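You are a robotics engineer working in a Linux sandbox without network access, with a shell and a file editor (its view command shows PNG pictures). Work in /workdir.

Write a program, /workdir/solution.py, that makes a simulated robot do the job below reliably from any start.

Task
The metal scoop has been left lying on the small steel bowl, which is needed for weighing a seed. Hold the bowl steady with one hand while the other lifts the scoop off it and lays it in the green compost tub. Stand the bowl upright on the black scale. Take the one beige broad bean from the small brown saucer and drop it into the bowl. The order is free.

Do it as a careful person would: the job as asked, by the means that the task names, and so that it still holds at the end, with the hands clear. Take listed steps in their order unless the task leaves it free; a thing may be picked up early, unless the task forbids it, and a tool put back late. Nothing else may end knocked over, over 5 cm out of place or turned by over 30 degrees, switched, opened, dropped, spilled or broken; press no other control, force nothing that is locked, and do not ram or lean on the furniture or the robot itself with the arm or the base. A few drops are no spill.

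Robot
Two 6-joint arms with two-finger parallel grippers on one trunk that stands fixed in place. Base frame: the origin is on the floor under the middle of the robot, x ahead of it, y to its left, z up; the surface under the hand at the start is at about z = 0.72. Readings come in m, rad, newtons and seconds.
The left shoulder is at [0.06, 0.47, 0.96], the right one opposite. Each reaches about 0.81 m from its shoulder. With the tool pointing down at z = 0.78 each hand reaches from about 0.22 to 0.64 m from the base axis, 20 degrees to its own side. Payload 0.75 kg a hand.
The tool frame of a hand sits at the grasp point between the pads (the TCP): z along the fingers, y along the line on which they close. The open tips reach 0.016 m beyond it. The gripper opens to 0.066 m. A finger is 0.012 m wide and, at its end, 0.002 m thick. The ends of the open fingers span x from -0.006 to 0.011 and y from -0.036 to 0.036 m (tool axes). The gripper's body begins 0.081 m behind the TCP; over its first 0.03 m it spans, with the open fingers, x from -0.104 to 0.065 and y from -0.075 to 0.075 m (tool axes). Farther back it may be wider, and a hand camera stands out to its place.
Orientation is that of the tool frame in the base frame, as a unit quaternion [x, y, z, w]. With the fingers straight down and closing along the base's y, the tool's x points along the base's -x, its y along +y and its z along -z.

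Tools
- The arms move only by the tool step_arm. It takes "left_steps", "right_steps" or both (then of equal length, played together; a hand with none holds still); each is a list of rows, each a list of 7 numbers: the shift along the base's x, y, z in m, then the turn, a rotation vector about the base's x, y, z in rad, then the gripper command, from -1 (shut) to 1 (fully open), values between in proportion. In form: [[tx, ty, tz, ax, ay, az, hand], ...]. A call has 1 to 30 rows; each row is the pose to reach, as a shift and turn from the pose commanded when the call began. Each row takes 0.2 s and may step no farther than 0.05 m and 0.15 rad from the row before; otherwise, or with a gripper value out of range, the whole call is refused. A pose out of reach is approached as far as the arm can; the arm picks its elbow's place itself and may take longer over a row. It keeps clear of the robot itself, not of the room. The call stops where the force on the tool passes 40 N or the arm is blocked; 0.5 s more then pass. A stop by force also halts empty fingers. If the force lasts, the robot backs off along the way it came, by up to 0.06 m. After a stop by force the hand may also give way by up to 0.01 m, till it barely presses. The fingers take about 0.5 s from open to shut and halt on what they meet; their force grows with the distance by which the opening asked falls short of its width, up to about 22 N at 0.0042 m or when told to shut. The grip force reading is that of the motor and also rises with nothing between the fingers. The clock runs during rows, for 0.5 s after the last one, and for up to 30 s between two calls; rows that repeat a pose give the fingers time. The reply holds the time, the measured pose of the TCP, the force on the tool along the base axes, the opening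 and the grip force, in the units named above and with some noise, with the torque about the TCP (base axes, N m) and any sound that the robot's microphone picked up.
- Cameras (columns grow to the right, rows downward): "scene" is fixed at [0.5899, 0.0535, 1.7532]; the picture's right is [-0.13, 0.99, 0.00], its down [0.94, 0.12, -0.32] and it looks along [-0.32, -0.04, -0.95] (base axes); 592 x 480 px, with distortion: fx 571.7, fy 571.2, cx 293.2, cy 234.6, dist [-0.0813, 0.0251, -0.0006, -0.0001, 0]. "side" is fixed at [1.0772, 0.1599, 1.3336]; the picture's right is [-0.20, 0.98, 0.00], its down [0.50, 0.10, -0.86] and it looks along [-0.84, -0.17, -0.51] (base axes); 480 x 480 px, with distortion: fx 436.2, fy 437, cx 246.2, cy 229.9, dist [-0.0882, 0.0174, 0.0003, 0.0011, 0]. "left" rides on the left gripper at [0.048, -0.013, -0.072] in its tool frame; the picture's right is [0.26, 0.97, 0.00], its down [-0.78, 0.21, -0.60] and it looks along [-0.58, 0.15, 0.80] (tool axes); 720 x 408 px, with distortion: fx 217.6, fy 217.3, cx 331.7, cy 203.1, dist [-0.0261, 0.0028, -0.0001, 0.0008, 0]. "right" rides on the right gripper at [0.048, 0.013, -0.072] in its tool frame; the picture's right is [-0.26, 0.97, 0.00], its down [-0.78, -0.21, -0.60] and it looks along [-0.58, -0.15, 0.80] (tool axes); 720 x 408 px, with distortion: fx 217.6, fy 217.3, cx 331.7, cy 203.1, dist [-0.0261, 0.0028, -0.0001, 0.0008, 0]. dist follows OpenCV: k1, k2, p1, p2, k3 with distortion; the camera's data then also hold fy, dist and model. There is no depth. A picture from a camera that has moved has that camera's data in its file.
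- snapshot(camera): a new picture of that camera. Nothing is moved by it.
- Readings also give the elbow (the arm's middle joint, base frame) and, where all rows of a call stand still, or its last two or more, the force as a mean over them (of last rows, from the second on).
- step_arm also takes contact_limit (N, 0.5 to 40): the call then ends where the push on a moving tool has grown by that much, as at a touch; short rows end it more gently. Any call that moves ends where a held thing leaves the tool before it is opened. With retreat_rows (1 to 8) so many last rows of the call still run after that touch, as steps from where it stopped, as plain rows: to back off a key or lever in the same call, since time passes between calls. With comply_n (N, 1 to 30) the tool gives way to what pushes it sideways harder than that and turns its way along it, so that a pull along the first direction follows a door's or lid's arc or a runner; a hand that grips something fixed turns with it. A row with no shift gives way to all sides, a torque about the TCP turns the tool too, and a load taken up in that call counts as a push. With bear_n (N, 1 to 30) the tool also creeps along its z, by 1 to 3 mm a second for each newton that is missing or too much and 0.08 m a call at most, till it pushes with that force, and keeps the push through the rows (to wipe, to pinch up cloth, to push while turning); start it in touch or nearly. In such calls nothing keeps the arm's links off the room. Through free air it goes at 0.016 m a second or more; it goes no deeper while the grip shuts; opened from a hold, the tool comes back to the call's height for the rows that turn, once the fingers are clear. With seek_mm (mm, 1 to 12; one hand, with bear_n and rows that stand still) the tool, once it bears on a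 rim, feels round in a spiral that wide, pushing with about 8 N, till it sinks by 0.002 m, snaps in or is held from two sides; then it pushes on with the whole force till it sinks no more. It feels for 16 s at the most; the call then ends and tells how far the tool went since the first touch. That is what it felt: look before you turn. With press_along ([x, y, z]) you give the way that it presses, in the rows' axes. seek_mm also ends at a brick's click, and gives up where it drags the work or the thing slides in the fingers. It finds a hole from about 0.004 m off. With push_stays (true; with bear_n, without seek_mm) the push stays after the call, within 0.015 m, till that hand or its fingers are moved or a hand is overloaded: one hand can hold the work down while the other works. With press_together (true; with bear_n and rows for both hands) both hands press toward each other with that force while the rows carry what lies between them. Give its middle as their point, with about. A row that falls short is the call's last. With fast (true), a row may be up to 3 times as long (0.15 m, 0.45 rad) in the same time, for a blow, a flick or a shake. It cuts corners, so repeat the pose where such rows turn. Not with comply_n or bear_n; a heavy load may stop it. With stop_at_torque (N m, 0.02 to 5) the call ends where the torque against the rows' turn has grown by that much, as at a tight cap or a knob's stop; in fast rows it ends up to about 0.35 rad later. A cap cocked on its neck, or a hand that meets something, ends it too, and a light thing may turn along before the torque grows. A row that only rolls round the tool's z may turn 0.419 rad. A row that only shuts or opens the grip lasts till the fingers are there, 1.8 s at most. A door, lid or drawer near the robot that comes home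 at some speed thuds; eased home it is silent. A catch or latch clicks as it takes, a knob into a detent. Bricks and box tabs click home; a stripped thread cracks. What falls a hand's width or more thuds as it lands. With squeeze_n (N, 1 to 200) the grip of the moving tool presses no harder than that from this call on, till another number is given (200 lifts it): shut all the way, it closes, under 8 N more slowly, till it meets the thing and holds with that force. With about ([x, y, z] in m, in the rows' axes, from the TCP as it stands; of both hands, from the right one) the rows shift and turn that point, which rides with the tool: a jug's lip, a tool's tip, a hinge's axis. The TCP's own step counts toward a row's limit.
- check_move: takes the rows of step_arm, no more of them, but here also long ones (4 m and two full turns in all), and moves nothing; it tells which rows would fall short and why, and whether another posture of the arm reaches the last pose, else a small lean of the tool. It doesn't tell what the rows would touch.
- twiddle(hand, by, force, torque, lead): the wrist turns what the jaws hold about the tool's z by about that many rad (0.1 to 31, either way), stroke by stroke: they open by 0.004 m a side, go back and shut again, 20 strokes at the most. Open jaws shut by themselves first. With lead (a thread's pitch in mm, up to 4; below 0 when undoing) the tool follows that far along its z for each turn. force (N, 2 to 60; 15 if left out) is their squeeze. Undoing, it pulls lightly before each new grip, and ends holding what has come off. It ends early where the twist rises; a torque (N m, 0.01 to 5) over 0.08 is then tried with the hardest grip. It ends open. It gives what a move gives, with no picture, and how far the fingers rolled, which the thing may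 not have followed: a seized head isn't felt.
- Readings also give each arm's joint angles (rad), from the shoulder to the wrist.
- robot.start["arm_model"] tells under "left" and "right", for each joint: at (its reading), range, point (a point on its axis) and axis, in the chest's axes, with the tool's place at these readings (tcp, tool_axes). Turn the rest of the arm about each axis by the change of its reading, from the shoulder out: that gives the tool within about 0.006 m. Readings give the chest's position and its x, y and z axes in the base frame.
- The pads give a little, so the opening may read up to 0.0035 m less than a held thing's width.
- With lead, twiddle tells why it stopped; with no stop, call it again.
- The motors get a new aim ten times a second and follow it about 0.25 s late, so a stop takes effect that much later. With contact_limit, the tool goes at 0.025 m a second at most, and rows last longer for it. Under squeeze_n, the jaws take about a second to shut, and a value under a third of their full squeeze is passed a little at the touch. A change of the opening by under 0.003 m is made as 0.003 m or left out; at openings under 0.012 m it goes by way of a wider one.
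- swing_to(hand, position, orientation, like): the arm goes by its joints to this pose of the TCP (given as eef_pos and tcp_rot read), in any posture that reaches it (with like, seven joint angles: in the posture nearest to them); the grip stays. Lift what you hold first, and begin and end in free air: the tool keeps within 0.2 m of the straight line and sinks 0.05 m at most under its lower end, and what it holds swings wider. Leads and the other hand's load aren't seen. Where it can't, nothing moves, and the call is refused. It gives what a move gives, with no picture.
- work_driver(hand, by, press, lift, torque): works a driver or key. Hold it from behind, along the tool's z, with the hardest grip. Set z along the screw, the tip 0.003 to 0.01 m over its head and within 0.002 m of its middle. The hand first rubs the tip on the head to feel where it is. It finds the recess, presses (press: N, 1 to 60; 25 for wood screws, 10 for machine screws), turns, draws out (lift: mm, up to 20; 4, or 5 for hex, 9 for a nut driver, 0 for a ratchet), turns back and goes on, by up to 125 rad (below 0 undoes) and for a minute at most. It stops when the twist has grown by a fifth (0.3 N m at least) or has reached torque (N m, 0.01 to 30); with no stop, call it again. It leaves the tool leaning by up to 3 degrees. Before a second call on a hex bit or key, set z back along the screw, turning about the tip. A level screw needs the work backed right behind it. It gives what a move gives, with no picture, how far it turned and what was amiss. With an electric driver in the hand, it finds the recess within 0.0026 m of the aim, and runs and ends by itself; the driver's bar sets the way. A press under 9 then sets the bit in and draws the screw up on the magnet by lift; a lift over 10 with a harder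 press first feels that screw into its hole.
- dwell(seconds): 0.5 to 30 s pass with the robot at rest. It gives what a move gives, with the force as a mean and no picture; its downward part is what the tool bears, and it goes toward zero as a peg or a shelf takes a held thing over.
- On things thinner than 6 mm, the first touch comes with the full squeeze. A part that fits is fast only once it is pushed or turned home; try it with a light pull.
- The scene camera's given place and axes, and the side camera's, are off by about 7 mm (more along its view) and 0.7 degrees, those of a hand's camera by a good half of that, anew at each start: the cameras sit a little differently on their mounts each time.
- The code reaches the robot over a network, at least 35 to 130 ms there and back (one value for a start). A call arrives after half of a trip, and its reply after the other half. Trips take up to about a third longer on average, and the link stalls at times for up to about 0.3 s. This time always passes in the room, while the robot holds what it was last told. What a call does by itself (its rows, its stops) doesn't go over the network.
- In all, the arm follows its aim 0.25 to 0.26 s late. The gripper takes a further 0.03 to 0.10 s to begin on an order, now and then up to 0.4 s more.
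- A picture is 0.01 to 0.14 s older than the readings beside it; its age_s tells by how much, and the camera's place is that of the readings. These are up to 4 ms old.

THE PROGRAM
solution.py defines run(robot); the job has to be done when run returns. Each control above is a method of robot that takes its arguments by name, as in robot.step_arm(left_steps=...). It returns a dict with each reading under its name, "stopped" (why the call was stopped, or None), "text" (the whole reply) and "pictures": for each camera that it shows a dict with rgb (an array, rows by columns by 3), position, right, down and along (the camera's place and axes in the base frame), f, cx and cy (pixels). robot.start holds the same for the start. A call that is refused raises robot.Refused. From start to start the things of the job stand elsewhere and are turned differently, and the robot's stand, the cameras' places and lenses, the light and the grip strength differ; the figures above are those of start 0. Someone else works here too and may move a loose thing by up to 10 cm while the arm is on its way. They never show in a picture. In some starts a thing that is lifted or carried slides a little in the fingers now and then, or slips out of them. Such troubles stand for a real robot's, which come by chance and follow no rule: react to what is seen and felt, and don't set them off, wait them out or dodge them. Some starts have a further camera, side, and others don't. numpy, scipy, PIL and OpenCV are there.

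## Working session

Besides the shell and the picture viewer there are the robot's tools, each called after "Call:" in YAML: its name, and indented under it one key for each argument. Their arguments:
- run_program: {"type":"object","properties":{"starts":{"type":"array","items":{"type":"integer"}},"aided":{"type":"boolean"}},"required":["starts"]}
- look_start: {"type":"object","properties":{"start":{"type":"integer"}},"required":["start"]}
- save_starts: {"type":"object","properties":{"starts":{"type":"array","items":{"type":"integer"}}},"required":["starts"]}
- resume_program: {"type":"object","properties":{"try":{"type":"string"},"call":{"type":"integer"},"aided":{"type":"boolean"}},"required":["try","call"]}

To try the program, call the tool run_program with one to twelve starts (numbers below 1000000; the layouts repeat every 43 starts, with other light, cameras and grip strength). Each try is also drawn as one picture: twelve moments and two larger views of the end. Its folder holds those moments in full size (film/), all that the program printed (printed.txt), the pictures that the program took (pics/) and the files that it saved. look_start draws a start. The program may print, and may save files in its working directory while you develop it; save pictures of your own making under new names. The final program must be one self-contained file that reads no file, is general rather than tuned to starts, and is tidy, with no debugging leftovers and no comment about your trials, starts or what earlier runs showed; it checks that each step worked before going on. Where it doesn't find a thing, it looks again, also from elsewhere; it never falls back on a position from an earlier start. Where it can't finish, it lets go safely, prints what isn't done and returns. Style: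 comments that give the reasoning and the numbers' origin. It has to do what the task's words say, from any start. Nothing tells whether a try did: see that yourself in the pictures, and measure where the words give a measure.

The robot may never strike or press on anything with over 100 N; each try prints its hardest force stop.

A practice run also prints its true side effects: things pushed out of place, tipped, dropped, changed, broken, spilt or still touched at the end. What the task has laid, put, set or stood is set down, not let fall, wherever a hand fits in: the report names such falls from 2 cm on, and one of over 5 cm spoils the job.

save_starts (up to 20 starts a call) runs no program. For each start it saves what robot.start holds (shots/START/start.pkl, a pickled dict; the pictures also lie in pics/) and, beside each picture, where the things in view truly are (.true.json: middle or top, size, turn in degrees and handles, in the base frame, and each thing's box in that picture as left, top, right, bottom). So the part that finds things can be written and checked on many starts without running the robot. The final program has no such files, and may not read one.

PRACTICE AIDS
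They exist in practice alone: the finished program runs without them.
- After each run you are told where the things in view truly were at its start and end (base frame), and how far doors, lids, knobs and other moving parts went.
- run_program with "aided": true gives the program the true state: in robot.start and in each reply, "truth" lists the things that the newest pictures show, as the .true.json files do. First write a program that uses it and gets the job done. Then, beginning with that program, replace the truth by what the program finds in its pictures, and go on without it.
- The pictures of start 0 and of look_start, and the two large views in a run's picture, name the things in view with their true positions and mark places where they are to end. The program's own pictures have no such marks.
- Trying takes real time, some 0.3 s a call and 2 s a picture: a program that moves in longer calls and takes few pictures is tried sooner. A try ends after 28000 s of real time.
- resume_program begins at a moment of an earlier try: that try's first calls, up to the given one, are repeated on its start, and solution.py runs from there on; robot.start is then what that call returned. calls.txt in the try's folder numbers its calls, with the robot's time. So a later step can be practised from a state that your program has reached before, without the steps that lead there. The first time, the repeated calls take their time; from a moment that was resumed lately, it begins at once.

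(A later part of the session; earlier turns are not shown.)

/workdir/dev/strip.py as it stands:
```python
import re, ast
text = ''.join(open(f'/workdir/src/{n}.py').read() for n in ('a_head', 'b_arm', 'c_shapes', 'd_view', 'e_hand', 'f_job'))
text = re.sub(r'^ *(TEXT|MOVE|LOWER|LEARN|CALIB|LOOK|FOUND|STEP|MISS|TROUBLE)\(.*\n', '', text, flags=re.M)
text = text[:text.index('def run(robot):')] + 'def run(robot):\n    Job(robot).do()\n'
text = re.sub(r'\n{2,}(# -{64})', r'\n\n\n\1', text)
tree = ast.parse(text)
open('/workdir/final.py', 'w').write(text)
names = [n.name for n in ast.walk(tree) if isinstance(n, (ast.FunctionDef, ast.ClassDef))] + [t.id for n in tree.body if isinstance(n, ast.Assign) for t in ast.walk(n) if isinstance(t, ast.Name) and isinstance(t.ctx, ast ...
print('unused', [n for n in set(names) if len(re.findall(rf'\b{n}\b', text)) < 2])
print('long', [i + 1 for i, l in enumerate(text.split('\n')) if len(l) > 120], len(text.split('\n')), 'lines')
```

Call:
run_program:
  starts: [86,87,88,92,97,98,99,100,106,109,110,113]

```text
start 86: the program ran to its end; ended at 252 s after 150 calls; force stops 0; side effects: none; picture: runs/022_start86/film.png
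truly, at the start (base frame, m): weighing dish middle [0.455, 0.0, 0.743], turned -90.0 degrees; compost scoop middle [0.455, -0.01, 0.778], turned -89.0 degrees; compost tub middle [0.35, 0.289, 0.765], turned -176.0 degrees; seed scale pan top [0.443, -0.25, 0.738], turned -90.0 degrees; broad bean seed middle [0.33, -0.1, 0.727], turned -90.0 degrees; bean saucer middle [0.33, -0.1, 0.73], turned -90.0 degrees; seed scale middle [0.425, -0.25, 0.729], turned -90.0 degrees; seed scale tare button middle [0.339, -0.305, 0.739], slid to -0.0 (shut 0.0, open 0.002); wire card holder middle [0.687, -0.33, 0.983], turned -90.0 degrees; tansy leaves middle [0.675, -0.02, 0.842], turned to 0.3 degrees (shut 0.0, open 75.0); tansy leaves middle [0.715, -0.141, 0.844], turned to 0.1 degrees (shut 0.0, open 75.0); tansy leaves middle [0.716, -0.089, 0.831], turned to 0.0 degrees (shut 0.0, open 75.0); tansy leaves middle [0.69, 0.032, 0.844], turned to -0.0 degrees (shut 0.0, open 75.0)
truly, at the end (base frame, m): weighing dish middle [0.449, -0.246, 0.761], turned -135.0 degrees; compost scoop middle [0.355, 0.281, 0.763], turned -149.0 degrees; compost tub middle [0.35, 0.289, 0.765], turned -176.0 degrees; seed scale pan top [0.443, -0.25, 0.738], turned -90.0 degrees; broad bean seed middle [0.448, -0.246, 0.745], turned -89.0 degrees; seed scale tare button middle [0.339, -0.305, 0.739], slid to -0.0 (shut 0.0, open 0.002); seed scale middle [0.425, -0.25, 0.729], turned -90.0 degrees; comfrey leaves middle [0.657, 0.41, 0.88], turned to 0.6 degrees (shut 0.0, open 75.0); wire card holder middle [0.687, -0.33, 0.983], turned -90.0 degrees; bean saucer middle [0.326, -0.1, 0.73], turned -90.0 degrees; comfrey leaves middle [0.666, 0.311, 0.871], turned to 0.2 degrees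 (shut 0.0, open 75.0); comfrey leaves middle [0.671, 0.266, 0.861], turned to 0.0 degrees (shut 0.0, open 75.0); comfrey leaves middle [0.691, 0.385, 0.872], turned to -0.3 degrees (shut 0.0, open 75.0)
truly, parts that move: seed scale tare button slides from 0 (shut) to 2 (open) mm: -0 at the start, -0 to -0 on the way, -0 at the end; tansy leaves turns from 0 (shut) to 75 (open) degrees: 0.3 at the start, -0 to 0.3 on the way, -0 at the end; tansy leaves turns from 0 (shut) to 75 (open) degrees: 0.1 at the start, 0 to 0.1 on the way, 0 at the end; comfrey leaves turns from 0 (shut) to 75 (open) degrees: 0.6 at the start, -0.3 to 0.6 on the way, -0.3 at the end; comfrey leaves turns from 0 (shut) to 75 (open) degrees: 0.2 at the start, 0 to 0.2 on the way, 0 at the end; tagetes leaves turns from 0 (shut) to 75 (open) degrees: 0.1 at the start, 0.1 to 0.1 on the way, 0.1 at the end; comfrey leaves turns from 0 (shut) to 75 (open) degrees: 0 at the start, 0 to 0.6 on the way, 0.6 at the end; tansy leaves turns from 0 (shut) to 75 (open) degrees: 0.3 at the start, 0.3 to 0.3 on the way, 0.3 at the end
Done.

start 87: the program ran to its end; ended at 264 s after 153 calls; force stops 0; side effects: none; picture: runs/022_start87/film.png
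truly, at the start (base frame, m): weighing dish middle [0.455, 0.05, 0.743], turned -90.0 degrees; compost scoop middle [0.455, 0.04, 0.778], turned -89.0 degrees; compost tub middle [0.407, 0.356, 0.765], turned -1.0 degrees; seed scale pan top [0.443, -0.2, 0.738], turned -90.0 degrees; broad bean seed middle [0.33, -0.05, 0.727], turned -90.0 degrees; bean saucer middle [0.33, -0.05, 0.73], turned -90.0 degrees; seed scale tare button middle [0.339, -0.255, 0.739], slid to -0.0 (shut 0.0, open 0.002); seed scale middle [0.425, -0.2, 0.729], turned -90.0 degrees; comfrey leaves middle [0.671, 0.316, 0.861], turned to 0.0 degrees (shut 0.0, open 75.0); comfrey leaves middle [0.666, 0.361, 0.871], turned to 0.2 degrees (shut 0.0, open 75.0); tansy leaves middle [0.69, 0.082, 0.844], turned to -0.0 degrees (shut 0.0, open 75.0); tansy leaves middle [0.675, 0.03, 0.842], turned to 0.3 degrees (shut 0.0, open 75.0); wire card holder middle [0.687, -0.28, 0.983], turned -90.0 degrees; comfrey leaves middle [0.657, 0.46, 0.88], turned to 0.6 degrees (shut 0.0, open 75.0); tansy leaves middle [0.715, -0.091, 0.844], turned to 0.1 degrees (shut 0.0, open 75.0); comfrey plant middle [0.672, 0.334, 0.769], turned -93.0 degrees
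truly, at the end (base frame, m): weighing dish middle [0.445, -0.201, 0.761], turned -140.0 degrees; compost scoop middle [0.412, 0.347, 0.763], turned -157.0 degrees; compost tub middle [0.407, 0.356, 0.765], turned -1.0 degrees; seed scale pan top [0.443, -0.2, 0.738], turned -90.0 degrees; broad bean seed middle [0.443, -0.206, 0.745], turned -81.0 degrees; seed scale tare button middle [0.339, -0.255, 0.739], slid to -0.0 (shut 0.0, open 0.002); seed scale middle [0.425, -0.2, 0.729], turned -90.0 degrees; comfrey leaves middle [0.666, 0.361, 0.871], turned to 0.2 degrees (shut 0.0, open 75.0); comfrey leaves middle [0.657, 0.46, 0.88], turned to 0.6 degrees (shut 0.0, open 75.0); wire card holder middle [0.687, -0.28, 0.983], turned -90.0 degrees; comfrey leaves middle [0.671, 0.316, 0.861], turned to 0.0 degrees (shut 0.0, open 75.0); comfrey leaves middle [0.691, 0.435, 0.872], turned to -0.3 degrees (shut 0.0, open 75.0); bean saucer middle [0.336, -0.049, 0.73], turned -90.0 degrees
truly, parts that move: seed scale tare button slides from 0 (shut) to 2 (open) mm: -0 at the start, -0 to -0 on the way, -0 at the end; comfrey leaves turns from 0 (shut) to 75 (open) degrees: 0 at the start, 0 to 0.2 on the way, 0 at the end; tansy leaves turns from 0 (shut) to 75 (open) degrees: -0 at the start, -0 to 0.3 on the way, -0 at the end; comfrey leaves turns from 0 (shut) to 75 (open) degrees: 0.6 at the start, -0.3 to 0.6 on the way, -0.3 at the end; tansy leaves turns from 0 (shut) to 75 (open) degrees: 0.1 at the start, 0 to 0.1 on the way, 0 at the end; tagetes leaves turns from 0 (shut) to 75 (open) degrees: 0.1 at the start, 0.1 to 0.1 on the way, 0.1 at the end; comfrey leaves turns from 0 (shut) to 75 (open) degrees: 0 at the start, 0 to 0.2 on the way, 0.2 at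 the end; tansy leaves turns from 0 (shut) to 75 (open) degrees: 0.3 at the start, 0.3 to 0.3 on the way, 0.3 at the end
Done.

start 88: the program did not end by itself; ended at 201 s after 139 calls; force stops 0; side effects: none; picture: runs/022_start88/film.png
truly, at the start (base frame, m): weighing dish middle [0.405, 0.0, 0.743], turned -90.0 degrees; compost scoop middle [0.405, -0.009, 0.778], turned -89.0 degrees; compost tub middle [0.337, 0.293, 0.765], turned -158.0 degrees; seed scale pan top [0.393, -0.25, 0.738], turned -90.0 degrees; broad bean seed middle [0.28, -0.1, 0.727], turned -90.0 degrees; seed scale middle [0.375, -0.25, 0.729], turned -90.0 degrees; bean saucer middle [0.28, -0.1, 0.73], turned -90.0 degrees; seed scale tare button middle [0.289, -0.305, 0.739], slid to -0.0 (shut 0.0, open 0.002); wire card holder middle [0.637, -0.33, 0.983], turned -90.0 degrees; tansy leaves middle [0.665, -0.141, 0.844], turned to 0.1 degrees (shut 0.0, open 75.0); tansy leaves middle [0.625, -0.02, 0.842], turned to 0.3 degrees (shut 0.0, open 75.0); tansy leaves middle [0.666, -0.088, 0.831], turned to 0.0 degrees (shut 0.0, open 75.0); comfrey leaves middle [0.621, 0.266, 0.861], turned to 0.0 degrees (shut 0.0, open 75.0); comfrey leaves middle [0.616, 0.311, 0.871], turned to 0.2 degrees (shut 0.0, open 75.0); tansy leaves middle [0.64, 0.033, 0.844], turned to -0.0 degrees (shut 0.0, open 75.0); tansy plant middle [0.668, -0.119, 0.766], turned -86.0 degrees
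truly, at the end (base frame, m): weighing dish middle [0.398, -0.249, 0.761], turned -141.0 degrees; compost scoop middle [0.338, 0.289, 0.762], turned -132.0 degrees; compost tub middle [0.337, 0.293, 0.765], turned -158.0 degrees; seed scale pan top [0.393, -0.25, 0.738], turned -90.0 degrees; broad bean seed middle [0.28, -0.1, 0.727], turned -90.0 degrees; bean saucer middle [0.28, -0.1, 0.73], turned -90.0 degrees; seed scale middle [0.375, -0.25, 0.729], turned -90.0 degrees; seed scale tare button middle [0.289, -0.305, 0.739], slid to -0.0 (shut 0.0, open 0.002); tansy leaves middle [0.625, -0.02, 0.842], turned to 0.3 degrees (shut 0.0, open 75.0); comfrey leaves middle [0.607, 0.41, 0.88], turned to 0.6 degrees (shut 0.0, open 75.0); tansy plant middle [0.638, 0.008, 0.766], turned -93.0 degrees; comfrey leaves middle [0.616, 0.311, 0.871], turned to 0.2 degrees (shut 0.0, open 75.0); tansy leaves middle [0.64, 0.033, 0.844], turned to -0.0 degrees (shut 0.0, open 75.0); tansy leaves middle [0.666, -0.088, 0.831], turned to 0.0 degrees (shut 0.0, open 75.0); tansy plant middle [0.668, -0.119, 0.766], turned -86.0 degrees; tansy leaves middle [0.665, -0.141, 0.844], turned to 0.1 degrees (shut 0.0, open 75.0)
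truly, parts that move: seed scale tare button slides from 0 (shut) to 2 (open) mm: -0 at the start, -0 to -0 on the way, -0 at the end; tansy leaves turns from 0 (shut) to 75 (open) degrees: 0.1 at the start, 0 to 0.1 on the way, 0.1 at the end; tansy leaves turns from 0 (shut) to 75 (open) degrees: 0.3 at the start, -0 to 0.3 on the way, -0 at the end; comfrey leaves turns from 0 (shut) to 75 (open) degrees: 0 at the start, 0 to 0.2 on the way, 0.2 at the end; comfrey leaves turns from 0 (shut) to 75 (open) degrees: 0.6 at the start, -0.3 to 0.6 on the way, 0.6 at the end; tagetes leaves turns from 0 (shut) to 75 (open) degrees: 0.1 at the start, 0.1 to 0.1 on the way, 0.1 at the end; tansy leaves turns from 0 (shut) to 75 (open) degrees: 0.3 at the start, 0.3 to 0.3 on the way, 0.3 at the end; comfrey leaves turns from 0 (shut) to 75 (open) degrees: 0 at the start, 0 to 0 on the way, 0 at the end
move_scoop: a fingertip has met the scoop

start 92: the program ran to its end; ended at 269 s after 154 calls; force stops 0; side effects: none; picture: runs/022_start92/film.png
truly, at the start (base frame, m): weighing dish middle [0.455, -0.05, 0.743], turned -90.0 degrees; compost scoop middle [0.455, -0.059, 0.778], turned -89.0 degrees; compost tub middle [0.355, 0.243, 0.765], turned 105.0 degrees; seed scale pan top [0.443, -0.3, 0.738], turned -90.0 degrees; broad bean seed middle [0.33, -0.15, 0.727], turned -90.0 degrees; wire card holder middle [0.687, -0.38, 0.983], turned -90.0 degrees; seed scale middle [0.425, -0.3, 0.729], turned -90.0 degrees; seed scale tare button middle [0.339, -0.355, 0.739], slid to -0.0 (shut 0.0, open 0.002); tansy leaves middle [0.715, -0.191, 0.844], turned to 0.1 degrees (shut 0.0, open 75.0); tagetes leaves middle [0.719,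 -0.489, 0.882], turned to 0.1 degrees (shut 0.0, open 75.0); bean saucer middle [0.33, -0.15, 0.73], turned -90.0 degrees; tansy leaves middle [0.716, -0.138, 0.831], turned to 0.0 degrees (shut 0.0, open 75.0); comfrey leaves middle [0.671, 0.216, 0.861], turned to 0.0 degrees (shut 0.0, open 75.0); tansy leaves middle [0.675, -0.07, 0.842], turned to 0.3 degrees (shut 0.0, open 75.0); comfrey leaves middle [0.666, 0.261, 0.871], turned to 0.2 degrees (shut 0.0, open 75.0); tansy leaves middle [0.69, -0.017, 0.844], turned to -0.0 degrees (shut 0.0, open 75.0)
truly, at the end (base frame, m): weighing dish middle [0.446, -0.299, 0.761], turned -140.0 degrees; compost scoop middle [0.353, 0.24, 0.763], turned -110.0 degrees; compost tub middle [0.355, 0.243, 0.765], turned 105.0 degrees; seed scale pan top [0.443, -0.3, 0.738], turned -90.0 degrees; broad bean seed middle [0.446, -0.302, 0.745], turned -89.0 degrees; seed scale tare button middle [0.339, -0.355, 0.739], slid to -0.0 (shut 0.0, open 0.002); seed scale middle [0.425, -0.3, 0.729], turned -90.0 degrees; bean saucer middle [0.329, -0.148, 0.73], turned -90.0 degrees; comfrey leaves middle [0.657, 0.36, 0.88], turned to 0.6 degrees (shut 0.0, open 75.0); wire card holder middle [0.687, -0.38, 0.983], turned -90.0 degrees; comfrey leaves middle [0.666, 0.261, 0.871], turned to 0.2 degrees (shut 0.0, open 75.0); comfrey leaves middle [0.691, 0.336, 0.872], turned to -0.3 degrees (shut 0.0, open 75.0); comfrey leaves middle [0.671, 0.216, 0.861], turned to 0.0 degrees (shut 0.0, open 75.0)
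truly, parts that move: seed scale tare button slides from 0 (shut) to 2 (open) mm: -0 at the start, -0 to -0 on the way, -0 at the end; tansy leaves turns from 0 (shut) to 75 (open) degrees: 0.1 at the start, 0 to 0.1 on the way, 0 at the end; tagetes leaves turns from 0 (shut) to 75 (open) degrees: 0.1 at the start, 0.1 to 0.1 on the way, 0.1 at the end; comfrey leaves turns from 0 (shut) to 75 (open) degrees: 0 at the start, 0 to 0.2 on the way, 0 at the end; tansy leaves turns from 0 (shut) to 75 (open) degrees: 0.3 at the start, -0 to 0.3 on the way, -0 at the end; tagetes leaves turns from 0 (shut) to 75 (open) degrees: 0.1 at the start, 0.1 to 0.1 on the way, 0.1 at the end; comfrey leaves turns from 0 (shut) to 75 (open) degrees: 0.6 at the start, 0 to 0.6 on the way, 0.6 at the end; tagetes leaves turns from 0 (shut) to 75 (open) degrees: -0 at the start, -0 to -0 on the way, -0 at the end
Done.

start 97: the program ran to its end; ended at 244 s after 147 calls; force stops 0; side effects: none; picture: runs/022_start97/film.png
truly, at the start (base frame, m): weighing dish middle [0.405, 0.0, 0.743], turned -90.0 degrees; compost scoop middle [0.405, -0.009, 0.778], turned -89.0 degrees; compost tub middle [0.327, 0.401, 0.765], turned 101.0 degrees; seed scale pan top [0.393, -0.25, 0.738], turned -90.0 degrees; broad bean seed middle [0.28, -0.1, 0.727], turned -90.0 degrees; comfrey leaves middle [0.621, 0.266, 0.861], turned to 0.0 degrees (shut 0.0, open 75.0); comfrey leaves middle [0.616, 0.311, 0.871], turned to 0.2 degrees (shut 0.0, open 75.0); bean saucer middle [0.28, -0.1, 0.73], turned -90.0 degrees; tansy leaves middle [0.64, 0.032, 0.844], turned to -0.0 degrees (shut 0.0, open 75.0); comfrey leaves middle [0.607, 0.41, 0.88], turned to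 0.6 degrees (shut 0.0, open 75.0); comfrey plant middle [0.622, 0.284, 0.769], turned -93.0 degrees; seed scale middle [0.375, -0.25, 0.729], turned -90.0 degrees; tansy leaves middle [0.625, -0.02, 0.842], turned to 0.3 degrees (shut 0.0, open 75.0); comfrey leaves middle [0.641, 0.385, 0.872], turned to -0.3 degrees (shut 0.0, open 75.0); seed scale tare button middle [0.289, -0.305, 0.739], slid to -0.0 (shut 0.0, open 0.002); wire card holder middle [0.637, -0.33, 0.983], turned -90.0 degrees
truly, at the end (base frame, m): weighing dish middle [0.4, -0.249, 0.761], turned -137.0 degrees; compost scoop middle [0.323, 0.402, 0.762], turned -111.0 degrees; compost tub middle [0.327, 0.401, 0.765], turned 101.0 degrees; seed scale pan top [0.393, -0.25, 0.738], turned -90.0 degrees; broad bean seed middle [0.394, -0.242, 0.745], turned -119.0 degrees; seed scale tare button middle [0.289, -0.305, 0.739], slid to -0.0 (shut 0.0, open 0.002); seed scale middle [0.375, -0.25, 0.729], turned -90.0 degrees; comfrey leaves middle [0.607, 0.41, 0.88], turned to 0.6 degrees (shut 0.0, open 75.0); wire card holder middle [0.637, -0.33, 0.983], turned -90.0 degrees; comfrey leaves middle [0.616, 0.311, 0.871], turned to 0.2 degrees (shut 0.0, open 75.0); comfrey leaves middle [0.621, 0.266, 0.861], turned to 0.0 degrees (shut 0.0, open 75.0); comfrey leaves middle [0.641, 0.385, 0.872], turned to -0.3 degrees (shut 0.0, open 75.0); bean saucer middle [0.276, -0.099, 0.73], turned -90.0 degrees; tagetes leaves middle [0.669, -0.439, 0.882], turned to 0.1 degrees (shut 0.0, open 75.0); comfrey plant middle [0.622, 0.284, 0.769], turned -93.0 degrees; comfrey plant middle [0.63, 0.402, 0.769], turned -87.0 degrees
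truly, parts that move: comfrey leaves turns from 0 (shut) to 75 (open) degrees: 0 at the start, 0 to 0.2 on the way, 0 at the end; tansy leaves turns from 0 (shut) to 75 (open) degrees: -0 at the start, -0 to 0.3 on the way, 0.3 at the end; comfrey leaves turns from 0 (shut) to 75 (open) degrees: 0.6 at the start, -0.3 to 0.6 on the way, -0.3 at the end; seed scale tare button slides from 0 (shut) to 2 (open) mm: -0 at the start, -0 to -0 on the way, -0 at the end; tansy leaves turns from 0 (shut) to 75 (open) degrees: 0.1 at the start, 0 to 0.1 on the way, 0 at the end; tagetes leaves turns from 0 (shut) to 75 (open) degrees: 0.1 at the start, 0.1 to 0.1 on the way, 0.1 at the end; tansy leaves turns from 0 (shut) to 75 (open) degrees: 0.3 at the start, 0.3 to 0.3 on the way, 0.3 at the end; comfrey leaves turns from 0 (shut) to 75 (open) degrees: 0 at the start, 0 to 0.6 on the way, 0.6 at the end
Done.

start 98: the program ran to its end; ended at 274 s after 170 calls; force stops 0; side effects: bean was dropped, not set down; broad bean seed was let fall 6 cm into its place; picture: runs/022_start98/film.png
truly, at the start (base frame, m): weighing dish middle [0.355, 0.0, 0.743], turned -90.0 degrees; compost scoop middle [0.355, -0.01, 0.778], turned -89.0 degrees; compost tub middle [0.313, 0.313, 0.765], turned 85.0 degrees; seed scale pan top [0.343, -0.25, 0.738], turned -90.0 degrees; broad bean seed middle [0.23, -0.1, 0.727], turned -90.0 degrees; comfrey leaves middle [0.571, 0.266, 0.861], turned to 0.0 degrees (shut 0.0, open 75.0); tansy leaves middle [0.575, -0.02, 0.842], turned to 0.3 degrees (shut 0.0, open 75.0); comfrey leaves middle [0.566, 0.311, 0.871], turned to 0.2 degrees (shut 0.0, open 75.0); bean saucer middle [0.23, -0.1, 0.73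], turned -90.0 degrees; wire card holder middle [0.587, -0.33, 0.983], turned -90.0 degrees; seed scale middle [0.325, -0.25, 0.729], turned -90.0 degrees; tansy leaves middle [0.615, -0.141, 0.844], turned to 0.1 degrees (shut 0.0, open 75.0); tansy leaves middle [0.616, -0.088, 0.831], turned to 0.0 degrees (shut 0.0, open 75.0); tansy leaves middle [0.59, 0.032, 0.844], turned to -0.0 degrees (shut 0.0, open 75.0); seed scale tare button middle [0.239, -0.305, 0.739], slid to -0.0 (shut 0.0, open 0.002); comfrey leaves middle [0.557, 0.41, 0.88], turned to 0.6 degrees (shut 0.0, open 75.0)
truly, at the end (base frame, m): weighing dish middle [0.345, -0.249, 0.761], turned -140.0 degrees; compost scoop middle [0.305, 0.3, 0.762], turned -132.0 degrees; compost tub middle [0.313, 0.313, 0.765], turned 85.0 degrees; seed scale pan top [0.343, -0.25, 0.738], turned -90.0 degrees; broad bean seed middle [0.36, -0.229, 0.745], turned -51.0 degrees; wire card holder middle [0.587, -0.33, 0.983], turned -90.0 degrees; comfrey leaves middle [0.557, 0.41, 0.88], turned to 0.6 degrees (shut 0.0, open 75.0); seed scale tare button middle [0.239, -0.305, 0.739], slid to -0.0 (shut 0.0, open 0.002); comfrey leaves middle [0.566, 0.311, 0.871], turned to 0.2 degrees (shut 0.0, open 75.0); seed scale middle [0.325, -0.25, 0.729], turned -90.0 degrees; comfrey leaves middle [0.571, 0.266, 0.861], turned to 0.0 degrees (shut 0.0, open 75.0); comfrey leaves middle [0.591, 0.385, 0.872], turned to -0.3 degrees (shut 0.0, open 75.0); tagetes leaves middle [0.619, -0.439, 0.882], turned to 0.1 degrees (shut 0.0, open 75.0); comfrey plant middle [0.572, 0.284, 0.769], turned -93.0 degrees; comfrey plant middle [0.58, 0.402, 0.769], turned -87.0 degrees; tagetes leaves middle [0.614, -0.536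, 0.88], turned to -0.0 degrees (shut 0.0, open 75.0)
truly, parts that move: comfrey leaves turns from 0 (shut) to 75 (open) degrees: 0 at the start, 0 to 0.2 on the way, 0 at the end; tansy leaves turns from 0 (shut) to 75 (open) degrees: 0.3 at the start, -0 to 0.3 on the way, 0.3 at the end; tansy leaves turns from 0 (shut) to 75 (open) degrees: 0.1 at the start, 0 to 0.1 on the way, 0 at the end; seed scale tare button slides from 0 (shut) to 2 (open) mm: -0 at the start, -0 to -0 on the way, -0 at the end; comfrey leaves turns from 0 (shut) to 75 (open) degrees: 0.6 at the start, -0.3 to 0.6 on the way, -0.3 at the end; tagetes leaves turns from 0 (shut) to 75 (open) degrees: 0.1 at the start, 0.1 to 0.1 on the way, 0.1 at the end; tagetes leaves turns from 0 (shut) to 75 (open) degrees: -0 at the start, -0 to -0 on the way, -0 at the end; tansy leaves turns from 0 (shut) to 75 (open) degrees: 0.1 at the start, 0.1 to 0.3 on the way, 0.1 at the end
move_bean: the right arm was stopped: stopped in row 6 (right hand): the held thing left the tool; the commanded pose is now the measured one
Done.

start 99: the program ran to its end; ended at 267 s after 154 calls; force stops 0; side effects: none; picture: runs/022_start99/film.png
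truly, at the start (base frame, m): weighing dish middle [0.455, -0.05, 0.743], turned -90.0 degrees; compost scoop middle [0.455, -0.059, 0.778], turned -89.0 degrees; compost tub middle [0.359, 0.289, 0.765], turned 178.0 degrees; seed scale pan top [0.443, -0.3, 0.738], turned -90.0 degrees; broad bean seed middle [0.33, -0.15, 0.727], turned -90.0 degrees; seed scale middle [0.425, -0.3, 0.729], turned -90.0 degrees; seed scale tare button middle [0.339, -0.355, 0.739], slid to -0.0 (shut 0.0, open 0.002); bean saucer middle [0.33, -0.15, 0.73], turned -90.0 degrees; wire card holder middle [0.687, -0.38, 0.983], turned -90.0 degrees; tansy leaves middle [0.715, -0.191, 0.844], turned to 0.1 degrees (shut 0.0, open 75.0); tansy leaves middle [0.675, -0.07, 0.842], turned to 0.3 degrees (shut 0.0, open 75.0); tansy leaves middle [0.716, -0.138, 0.831], turned to 0.0 degrees (shut 0.0, open 75.0); comfrey leaves middle [0.671, 0.216, 0.861], turned to 0.0 degrees (shut 0.0, open 75.0); comfrey leaves middle [0.666, 0.261, 0.871], turned to 0.2 degrees (shut 0.0, open 75.0); tansy leaves middle [0.69, -0.017, 0.844], turned to -0.0 degrees (shut 0.0, open 75.0); tansy plant middle [0.718, -0.169, 0.766], turned -86.0 degrees
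truly, at the end (base frame, m): weighing dish middle [0.448, -0.298, 0.761], turned -135.0 degrees; compost scoop middle [0.366, 0.278, 0.762], turned -154.0 degrees; compost tub middle [0.359, 0.289, 0.765], turned 178.0 degrees; seed scale pan top [0.443, -0.3, 0.738], turned -90.0 degrees; broad bean seed middle [0.448, -0.3, 0.745], turned -83.0 degrees; seed scale tare button middle [0.339, -0.355, 0.739], slid to -0.0 (shut 0.0, open 0.002); seed scale middle [0.425, -0.3, 0.729], turned -90.0 degrees; bean saucer middle [0.337, -0.148, 0.73], turned -90.0 degrees; comfrey leaves middle [0.657, 0.36, 0.88], turned to 0.6 degrees (shut 0.0, open 75.0); wire card holder middle [0.687, -0.38, 0.983], turned -90.0 degrees; comfrey leaves middle [0.666, 0.261, 0.871], turned to 0.2 degrees (shut 0.0, open 75.0); comfrey leaves middle [0.691, 0.336, 0.872], turned to -0.3 degrees (shut 0.0, open 75.0); comfrey leaves middle [0.671, 0.216, 0.861], turned to 0.0 degrees (shut 0.0, open 75.0)
truly, parts that move: seed scale tare button slides from 0 (shut) to 2 (open) mm: -0 at the start, -0 to -0 on the way, -0 at the end; tansy leaves turns from 0 (shut) to 75 (open) degrees: 0.1 at the start, 0 to 0.1 on the way, 0 at the end; tansy leaves turns from 0 (shut) to 75 (open) degrees: 0.3 at the start, -0 to 0.3 on the way, -0 at the end; comfrey leaves turns from 0 (shut) to 75 (open) degrees: 0 at the start, 0 to 0.2 on the way, 0 at the end; comfrey leaves turns from 0 (shut) to 75 (open) degrees: 0.6 at the start, -0.3 to 0.6 on the way, -0.3 at the end; tagetes leaves turns from 0 (shut) to 75 (open) degrees: 0.1 at the start, 0.1 to 0.1 on the way, 0.1 at the end; comfrey leaves turns from 0 (shut) to 75 (open) degrees: 0.6 at the start, 0 to 0.6 on the way, 0.6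 at the end; tansy leaves turns from 0 (shut) to 75 (open) degrees: 0.3 at the start, 0.3 to 0.3 on the way, 0.3 at the end
Done.

start 100: the program ran to its end; ended at 253 s after 151 calls; force stops 0; side effects: none; picture: runs/022_start100/film.png
truly, at the start (base frame, m): weighing dish middle [0.405, -0.05, 0.743], turned -90.0 degrees; compost scoop middle [0.405, -0.059, 0.778], turned -89.0 degrees; compost tub middle [0.3, 0.224, 0.765], turned -91.0 degrees; seed scale pan top [0.393, -0.3, 0.738], turned -90.0 degrees; broad bean seed middle [0.28, -0.15, 0.727], turned -90.0 degrees; seed scale middle [0.375, -0.3, 0.729], turned -90.0 degrees; bean saucer middle [0.28, -0.15, 0.73], turned -90.0 degrees; seed scale tare button middle [0.289, -0.355, 0.739], slid to -0.0 (shut 0.0, open 0.002); wire card holder middle [0.637, -0.38, 0.983], turned -90.0 degrees; tansy leaves middle [0.624, -0.07, 0.842], turned to 0.3 degrees (shut 0.0, open 75.0); tansy leaves middle [0.665, -0.191, 0.844], turned to 0.1 degrees (shut 0.0, open 75.0); tansy leaves middle [0.64, -0.018, 0.844], turned to -0.0 degrees (shut 0.0, open 75.0); comfrey leaves middle [0.621, 0.216, 0.861], turned to 0.0 degrees (shut 0.0, open 75.0); tansy leaves middle [0.666, -0.139, 0.831], turned to 0.0 degrees (shut 0.0, open 75.0); comfrey leaves middle [0.616, 0.261, 0.871], turned to 0.2 degrees (shut 0.0, open 75.0); tansy plant middle [0.668, -0.169, 0.766], turned -86.0 degrees
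truly, at the end (base frame, m): weighing dish middle [0.395, -0.297, 0.761], turned -133.0 degrees; compost scoop middle [0.306, 0.228, 0.762], turned -122.0 degrees; compost tub middle [0.3, 0.224, 0.765], turned -91.0 degrees; seed scale pan top [0.393, -0.3, 0.738], turned -90.0 degrees; broad bean seed middle [0.394, -0.299, 0.745], turned -102.0 degrees; seed scale tare button middle [0.289, -0.355, 0.739], slid to -0.0 (shut 0.0, open 0.002); seed scale middle [0.375, -0.3, 0.729], turned -90.0 degrees; wire card holder middle [0.637, -0.38, 0.983], turned -90.0 degrees; comfrey leaves middle [0.607, 0.36, 0.88], turned to 0.6 degrees (shut 0.0, open 75.0); bean saucer middle [0.283, -0.149, 0.73], turned -90.0 degrees; comfrey leaves middle [0.616, 0.261, 0.871], turned to 0.2 degrees (shut 0.0, open 75.0); comfrey leaves middle [0.641, 0.335, 0.872], turned to -0.3 degrees (shut 0.0, open 75.0); comfrey leaves middle [0.621, 0.216, 0.861], turned to 0.0 degrees (shut 0.0, open 75.0); tagetes leaves middle [0.669, -0.489, 0.882], turned to 0.1 degrees (shut 0.0, open 75.0); comfrey plant middle [0.63, 0.352, 0.769], turned -87.0 degrees
truly, parts that move: seed scale tare button slides from 0 (shut) to 2 (open) mm: -0 at the start, -0 to -0 on the way, -0 at the end; tansy leaves turns from 0 (shut) to 75 (open) degrees: 0.3 at the start, -0 to 0.3 on the way, 0.3 at the end; tansy leaves turns from 0 (shut) to 75 (open) degrees: 0.1 at the start, 0 to 0.1 on the way, 0 at the end; comfrey leaves turns from 0 (shut) to 75 (open) degrees: 0 at the start, 0 to 0.2 on the way, 0 at the end; comfrey leaves turns from 0 (shut) to 75 (open) degrees: 0.6 at the start, -0.3 to 0.6 on the way, -0.3 at the end; tagetes leaves turns from 0 (shut) to 75 (open) degrees: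 0.1 at the start, 0.1 to 0.1 on the way, 0.1 at the end; comfrey leaves turns from 0 (shut) to 75 (open) degrees: 0.6 at the start, 0 to 0.6 on the way, 0.6 at the end; tansy leaves turns from 0 (shut) to 75 (open) degrees: 0.3 at the start, 0.3 to 0.3 on the way, 0.3 at the end
Done.

start 106: the program ran to its end; ended at 297 s after 171 calls; force stops 0; side effects: none; picture: runs/022_start106/film.png
truly, at the start (base frame, m): weighing dish middle [0.355, -0.001, 0.743], turned -90.0 degrees; compost scoop middle [0.355, -0.01, 0.778], turned -89.0 degrees; compost tub middle [0.262, 0.31, 0.77], turned -8.0 degrees; seed scale pan top [0.343, -0.25, 0.738], turned -90.0 degrees; broad bean seed middle [0.23, -0.1, 0.727], turned -90.0 degrees; seed scale tare button middle [0.239, -0.305, 0.739], slid to -0.0 (shut 0.0, open 0.002); seed scale middle [0.325, -0.25, 0.729], turned -90.0 degrees; comfrey leaves middle [0.557, 0.41, 0.88], turned to 0.6 degrees (shut 0.0, open 75.0); comfrey leaves middle [0.566, 0.311, 0.871], turned to 0.2 degrees (shut 0.0, open 75.0); withered leaf middle [0.258, 0.823, 0.729], turned 50.0 degrees; comfrey leaves middle [0.591, 0.385, 0.872], turned to -0.3 degrees (shut 0.0, open 75.0); bean saucer middle [0.23, -0.1, 0.73], turned -90.0 degrees; comfrey plant middle [0.58, 0.401, 0.769], turned -87.0 degrees; tagetes leaves middle [0.615, -0.536, 0.88], turned to -0.0 degrees (shut 0.0, open 75.0); tagetes leaves middle [0.619, -0.44, 0.882], turned to 0.1 degrees (shut 0.0, open 75.0); comfrey leaves middle [0.571, 0.266, 0.861], turned to 0.0 degrees (shut 0.0, open 75.0)
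truly, at the end (base frame, m): weighing dish middle [0.349, -0.252, 0.761], turned -138.0 degrees; compost scoop middle [0.274, 0.303, 0.764], turned -47.0 degrees; compost tub middle [0.267, 0.301, 0.767], turned -13.0 degrees; seed scale pan top [0.343, -0.25, 0.738], turned -90.0 degrees; broad bean seed middle [0.346, -0.256, 0.745], turned -74.0 degrees; seed scale tare button middle [0.239, -0.305, 0.739], slid to -0.0 (shut 0.0, open 0.002); wire card holder middle [0.587, -0.331, 0.983], turned -90.0 degrees; comfrey leaves middle [0.557, 0.41, 0.88], turned to 0.6 degrees (shut 0.0, open 75.0); seed scale middle [0.325, -0.25, 0.729], turned -90.0 degrees; comfrey leaves middle [0.566, 0.311, 0.871], turned to 0.2 degrees (shut 0.0, open 75.0); comfrey leaves middle [0.571, 0.266, 0.861], turned to 0.0 degrees (shut 0.0, open 75.0); comfrey leaves middle [0.591, 0.385, 0.872], turned to -0.3 degrees (shut 0.0, open 75.0); tagetes leaves middle [0.619, -0.44, 0.882], turned to 0.1 degrees (shut 0.0, open 75.0); comfrey plant middle [0.572, 0.284, 0.769], turned -93.0 degrees; tagetes leaves middle [0.615, -0.536, 0.88], turned to -0.0 degrees (shut 0.0, open 75.0); bean saucer middle [0.251, -0.097, 0.73], turned -92.0 degrees
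truly, parts that move: seed scale tare button slides from 0 (shut) to 2 (open) mm: -0 at the start, -0 to -0 on the way, -0 at the end; comfrey leaves turns from 0 (shut) to 75 (open) degrees: 0.6 at the start, -0.3 to 0.6 on the way, -0.3 at the end; comfrey leaves turns from 0 (shut) to 75 (open) degrees: 0.2 at the start, 0 to 0.2 on the way, 0 at the end; tagetes leaves turns from 0 (shut) to 75 (open) degrees: -0 at the start, -0 to -0 on the way, -0 at the end; tagetes leaves turns from 0 (shut) to 75 (open) degrees: 0.1 at the start, 0.1 to 0.1 on the way, 0.1 at the end; comfrey leaves turns from 0 (shut) to 75 (open) degrees: -0 at the start, -0 to -0 on the way, -0 at the end; comfrey leaves turns from 0 (shut) to 75 (open) degrees: -0.5 at the start, -0.5 to -0.4 on the way, -0.4 at the end; tansy leaves turns from 0 (shut) to 75 (open) degrees: 0.1 at the start, 0.1 to 0.1 on the way, 0.1 at the end
Done.

start 109: the program ran to its end; ended at 287 s after 156 calls; force stops 0; side effects: none; picture: runs/022_start109/film.png
truly, at the start (base frame, m): weighing dish middle [0.455, -0.05, 0.743], turned -90.0 degrees; compost scoop middle [0.455, -0.059, 0.778], turned -89.0 degrees; compost tub middle [0.395, 0.245, 0.765], turned 76.0 degrees; seed scale pan top [0.443, -0.3, 0.738], turned -90.0 degrees; broad bean seed middle [0.33, -0.15, 0.727], turned -90.0 degrees; seed scale middle [0.425, -0.3, 0.729], turned -90.0 degrees; seed scale tare button middle [0.339, -0.355, 0.739], slid to -0.0 (shut 0.0, open 0.002); bean saucer middle [0.33, -0.15, 0.73], turned -90.0 degrees; wire card holder middle [0.687, -0.38, 0.983], turned -90.0 degrees; comfrey leaves middle [0.671, 0.216, 0.861], turned to 0.0 degrees (shut 0.0, open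 75.0); comfrey leaves middle [0.666, 0.261, 0.871], turned to 0.2 degrees (shut 0.0, open 75.0); tansy leaves middle [0.715, -0.191, 0.844], turned to 0.1 degrees (shut 0.0, open 75.0); tansy leaves middle [0.69, -0.018, 0.844], turned to -0.0 degrees (shut 0.0, open 75.0); tansy leaves middle [0.674, -0.07, 0.842], turned to 0.3 degrees (shut 0.0, open 75.0); tansy leaves middle [0.716, -0.139, 0.831], turned to 0.0 degrees (shut 0.0, open 75.0); comfrey plant middle [0.672, 0.234, 0.769], turned -93.0 degrees
truly, at the end (base frame, m): weighing dish middle [0.45, -0.297, 0.761], turned -132.0 degrees; compost scoop middle [0.375, 0.25, 0.762], turned -138.0 degrees; compost tub middle [0.388, 0.246, 0.765], turned 74.0 degrees; seed scale pan top [0.443, -0.3, 0.738], turned -90.0 degrees; broad bean seed middle [0.451, -0.298, 0.745], turned -83.0 degrees; seed scale tare button middle [0.339, -0.355, 0.739], slid to -0.0 (shut 0.0, open 0.002); seed scale middle [0.425, -0.3, 0.729], turned -90.0 degrees; bean saucer middle [0.331, -0.148, 0.73], turned -90.0 degrees; comfrey leaves middle [0.657, 0.36, 0.88], turned to 0.6 degrees (shut 0.0, open 75.0); wire card holder middle [0.687, -0.38, 0.983], turned -90.0 degrees; comfrey leaves middle [0.666, 0.261, 0.871], turned to 0.2 degrees (shut 0.0, open 75.0); comfrey leaves middle [0.691, 0.335, 0.872], turned to -0.3 degrees (shut 0.0, open 75.0); comfrey leaves middle [0.671, 0.216, 0.861], turned to 0.0 degrees (shut 0.0, open 75.0)
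truly, parts that move: seed scale tare button slides from 0 (shut) to 2 (open) mm: -0 at the start, -0 to -0 on the way, -0 at the end; comfrey leaves turns from 0 (shut) to 75 (open) degrees: 0 at the start, 0 to 0.2 on the way, 0 at the end; tansy leaves turns from 0 (shut) to 75 (open) degrees: 0.1 at the start, 0 to 0.1 on the way, 0 at the end; tansy leaves turns from 0 (shut) to 75 (open) degrees: -0 at the start, -0 to 0.3 on the way, -0 at the end; comfrey leaves turns from 0 (shut) to 75 (open) degrees: 0.6 at the start, -0.3 to 0.6 on the way, -0.3 at the end; tagetes leaves turns from 0 (shut) to 75 (open) degrees: 0.1 at the start, 0.1 to 0.1 on the way, 0.1 at the end; comfrey leaves turns from 0 (shut) to 75 (open) degrees: 0.6 at the start, 0 to 0.6 on the way, 0.6 at the end; tansy leaves turns from 0 (shut) to 75 (open) degrees: 0.3 at the start, 0.3 to 0.3 on the way, 0.3 at the end
Done.

start 110: the program ran to its end; ended at 243 s after 149 calls; force stops 0; side effects: none; picture: runs/022_start110/film.png
truly, at the start (base frame, m): weighing dish middle [0.455, 0.0, 0.743], turned -90.0 degrees; compost scoop middle [0.455, -0.01, 0.778], turned -89.0 degrees; compost tub middle [0.4, 0.359, 0.765], turned 101.0 degrees; seed scale pan top [0.443, -0.25, 0.738], turned -90.0 degrees; broad bean seed middle [0.33, -0.1, 0.727], turned -90.0 degrees; bean saucer middle [0.33, -0.1, 0.73], turned -90.0 degrees; seed scale middle [0.425, -0.25, 0.729], turned -90.0 degrees; seed scale tare button middle [0.339, -0.305, 0.739], slid to -0.0 (shut 0.0, open 0.002); comfrey leaves middle [0.671, 0.266, 0.861], turned to 0.0 degrees (shut 0.0, open 75.0); comfrey leaves middle [0.666, 0.311, 0.871], turned to 0.2 degrees (shut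 0.0, open 75.0); comfrey leaves middle [0.657, 0.41, 0.88], turned to 0.6 degrees (shut 0.0, open 75.0); tansy leaves middle [0.675, -0.02, 0.842], turned to 0.3 degrees (shut 0.0, open 75.0); comfrey leaves middle [0.691, 0.385, 0.872], turned to -0.3 degrees (shut 0.0, open 75.0); tansy leaves middle [0.69, 0.032, 0.844], turned to -0.0 degrees (shut 0.0, open 75.0); comfrey plant middle [0.672, 0.284, 0.769], turned -93.0 degrees; tansy leaves middle [0.715, -0.141, 0.844], turned to 0.1 degrees (shut 0.0, open 75.0)
truly, at the end (base frame, m): weighing dish middle [0.447, -0.249, 0.761], turned -140.0 degrees; compost scoop middle [0.394, 0.36, 0.761], turned -115.0 degrees; compost tub middle [0.4, 0.359, 0.765], turned 101.0 degrees; seed scale pan top [0.443, -0.25, 0.738], turned -90.0 degrees; broad bean seed middle [0.449, -0.25, 0.745], turned -96.0 degrees; seed scale tare button middle [0.339, -0.305, 0.739], slid to -0.0 (shut 0.0, open 0.002); seed scale middle [0.425, -0.25, 0.729], turned -90.0 degrees; bean saucer middle [0.326, -0.1, 0.73], turned -90.0 degrees; comfrey leaves middle [0.657, 0.41, 0.88], turned to 0.6 degrees (shut 0.0, open 75.0); wire card holder middle [0.687, -0.33, 0.983], turned -90.0 degrees; comfrey leaves middle [0.666, 0.311, 0.871], turned to 0.2 degrees (shut 0.0, open 75.0); comfrey leaves middle [0.671, 0.266, 0.861], turned to 0.0 degrees (shut 0.0, open 75.0); comfrey leaves middle [0.691, 0.385, 0.872], turned to -0.3 degrees (shut 0.0, open 75.0)
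truly, parts that move: seed scale tare button slides from 0 (shut) to 2 (open) mm: -0 at the start, -0 to -0 on the way, -0 at the end; comfrey leaves turns from 0 (shut) to 75 (open) degrees: 0 at the start, 0 to 0.2 on the way, 0 at the end; comfrey leaves turns from 0 (shut) to 75 (open) degrees: 0.6 at the start, -0.3 to 0.6 on the way, -0.3 at the end; tansy leaves turns from 0 (shut) to 75 (open) degrees: 0.3 at the start, -0 to 0.3 on the way, -0 at the end; tansy leaves turns from 0 (shut) to 75 (open) degrees: 0.1 at the start, 0 to 0.1 on the way, 0 at the end; tagetes leaves turns from 0 (shut) to 75 (open) degrees: 0.1 at the start, 0.1 to 0.1 on the way, 0.1 at the end; comfrey leaves turns from 0 (shut) to 75 (open) degrees: 0 at the start, 0 to 0.6 on the way, 0.6 at the end; tansy leaves turns from 0 (shut) to 75 (open) degrees: 0.3 at the start, 0.3 to 0.3 on the way, 0.3 at the end
Done.

start 113: the program ran to its end; ended at 295 s after 169 calls; force stops 0; side effects: none; picture: runs/022_start113/film.png
truly, at the start (base frame, m): weighing dish middle [0.355, 0.0, 0.743], turned -90.0 degrees; compost scoop middle [0.355, -0.009, 0.778], turned -89.0 degrees; compost tub middle [0.304, 0.325, 0.765], turned -90.0 degrees; seed scale pan top [0.343, -0.25, 0.738], turned -90.0 degrees; broad bean seed middle [0.23, -0.1, 0.727], turned -90.0 degrees; wire card holder middle [0.587, -0.33, 0.983], turned -90.0 degrees; seed scale middle [0.325, -0.25, 0.729], turned -90.0 degrees; comfrey leaves middle [0.571, 0.266, 0.861], turned to 0.0 degrees (shut 0.0, open 75.0); bean saucer middle [0.23, -0.1, 0.73], turned -90.0 degrees; comfrey leaves middle [0.566, 0.311, 0.871], turned to 0.2 degrees (shut 0.0, open 75.0); seed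 scale tare button middle [0.239, -0.305, 0.739], slid to -0.0 (shut 0.0, open 0.002); tansy leaves middle [0.575, -0.02, 0.842], turned to 0.3 degrees (shut 0.0, open 75.0); tansy leaves middle [0.59, 0.033, 0.844], turned to -0.0 degrees (shut 0.0, open 75.0); tansy leaves middle [0.615, -0.141, 0.844], turned to 0.1 degrees (shut 0.0, open 75.0); tansy leaves middle [0.616, -0.088, 0.831], turned to 0.0 degrees (shut 0.0, open 75.0); comfrey leaves middle [0.557, 0.41, 0.88], turned to 0.6 degrees (shut 0.0, open 75.0)
truly, at the end (base frame, m): weighing dish middle [0.348, -0.248, 0.761], turned -140.0 degrees; compost scoop middle [0.302, 0.332, 0.762], turned -123.0 degrees; compost tub middle [0.304, 0.325, 0.765], turned -90.0 degrees; seed scale pan top [0.343, -0.25, 0.738], turned -90.0 degrees; broad bean seed middle [0.347, -0.251, 0.745], turned -94.0 degrees; wire card holder middle [0.587, -0.33, 0.983], turned -90.0 degrees; seed scale tare button middle [0.239, -0.305, 0.739], slid to -0.0 (shut 0.0, open 0.002); comfrey leaves middle [0.557, 0.41, 0.88], turned to 0.6 degrees (shut 0.0, open 75.0); comfrey leaves middle [0.566, 0.311, 0.871], turned to 0.2 degrees (shut 0.0, open 75.0); seed scale middle [0.325, -0.25, 0.729], turned -90.0 degrees; comfrey leaves middle [0.571, 0.266, 0.861], turned to 0.0 degrees (shut 0.0, open 75.0); comfrey leaves middle [0.591, 0.386, 0.872], turned to -0.3 degrees (shut 0.0, open 75.0); tagetes leaves middle [0.619, -0.439, 0.882], turned to 0.1 degrees (shut 0.0, open 75.0); comfrey plant middle [0.572, 0.284, 0.769], turned -93.0 degrees; comfrey plant middle [0.58, 0.402, 0.769], turned -87.0 degrees; bean saucer middle [0.252, -0.099, 0.73], turned -90.0 degrees
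truly, parts that move: comfrey leaves turns from 0 (shut) to 75 (open) degrees: 0 at the start, 0 to 0.2 on the way, 0 at the end; seed scale tare button slides from 0 (shut) to 2 (open) mm: -0 at the start, -0 to -0 on the way, -0 at the end; tansy leaves turns from 0 (shut) to 75 (open) degrees: 0.3 at the start, -0 to 0.3 on the way, 0.3 at the end; tansy leaves turns from 0 (shut) to 75 (open) degrees: 0.1 at the start, 0 to 0.1 on the way, 0 at the end; comfrey leaves turns from 0 (shut) to 75 (open) degrees: 0.6 at the start, -0.3 to 0.6 on the way, -0.3 at the end; tagetes leaves turns from 0 (shut) to 75 (open) degrees: 0.1 at the start, 0.1 to 0.1 on the way, 0.1 at the end; tagetes leaves turns from 0 (shut) to 75 (open) degrees: 0.1 at the start, 0.1 to 0.1 on the way, 0.1 at the end; tagetes leaves turns from 0 (shut) to 75 (open) degrees: -0 at the start, -0 to -0 on the way, -0 at the end
Done.
```

```bash
cd /workdir
ls runs/022_start88; cat runs/022_start88/printed.txt; tail -8 runs/022_start88/calls.txt | cut -c1-200; ls -la --time-style=full-iso runs/022_start88 runs/022_start87 | cut -c20-; ls -la --time-style=full-iso runs/022_start88/pics | tail -4; nproc; free -g
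```

```text
calls.txt
film
film.png
pics
printed.txt
solution.py
move_scoop: a fingertip has met the scoop
132 188.4 s snapshot
133 194.9 s step_arm
134 195.0 s snapshot
135 195.8 s check_move
136 197.2 s step_arm
137 197.2 s snapshot
138 201.0 s step_arm
139 201.0 s snapshot


 agent     4096 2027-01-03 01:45:21.565857722 +0000 .
 agent     4096 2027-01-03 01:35:33.293832910 +0000 ..
 agent     3038 1970-01-01 00:00:00.000000000 +0000 calls.txt
 agent     4096 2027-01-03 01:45:21.545857721 +0000 film
 agent  1425502 1970-01-01 00:00:00.000000000 +0000 film.png
 agent 19343786 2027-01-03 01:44:55.905856640 +0000 log.pkl
 agent    14751 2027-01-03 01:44:55.909161907 +0000 out.txt
 agent     4096 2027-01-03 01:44:43.281856107 +0000 pics
 agent        6 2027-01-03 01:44:55.581856626 +0000 printed.txt
 agent    85725 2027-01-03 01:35:11.359095555 +0000 solution.py



 agent    4096 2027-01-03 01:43:01.809851827 +0000 .
 agent    4096 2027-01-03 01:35:33.293832910 +0000 ..
 agent    2740 1970-01-01 00:00:00.000000000 +0000 calls.txt
 agent    4096 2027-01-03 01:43:01.789851826 +0000 film
 agent 1467875 1970-01-01 00:00:00.000000000 +0000 film.png
 agent    4096 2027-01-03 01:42:38.601850848 +0000 pics
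 agent      42 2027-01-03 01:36:15.837834704 +0000 printed.txt
 agent   85725 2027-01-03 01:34:20.208559629 +0000 solution.py
-rw-r--r-- 1 agent agent    279 1970-01-01 00:00:00.000000000 +0000 161_right.json
-rw-r--r-- 1 agent agent 406269 1970-01-01 00:00:00.000000000 +0000 161_right.png
-rw-r--r-- 1 agent agent    276 1970-01-01 00:00:00.000000000 +0000 163_right.json
-rw-r--r-- 1 agent agent 397892 1970-01-01 00:00:00.000000000 +0000 163_right.png
2
               total        used        free      shared  buff/cache   available
Mem:               3           0           3           0           0           3
Swap:              0           0           0
```

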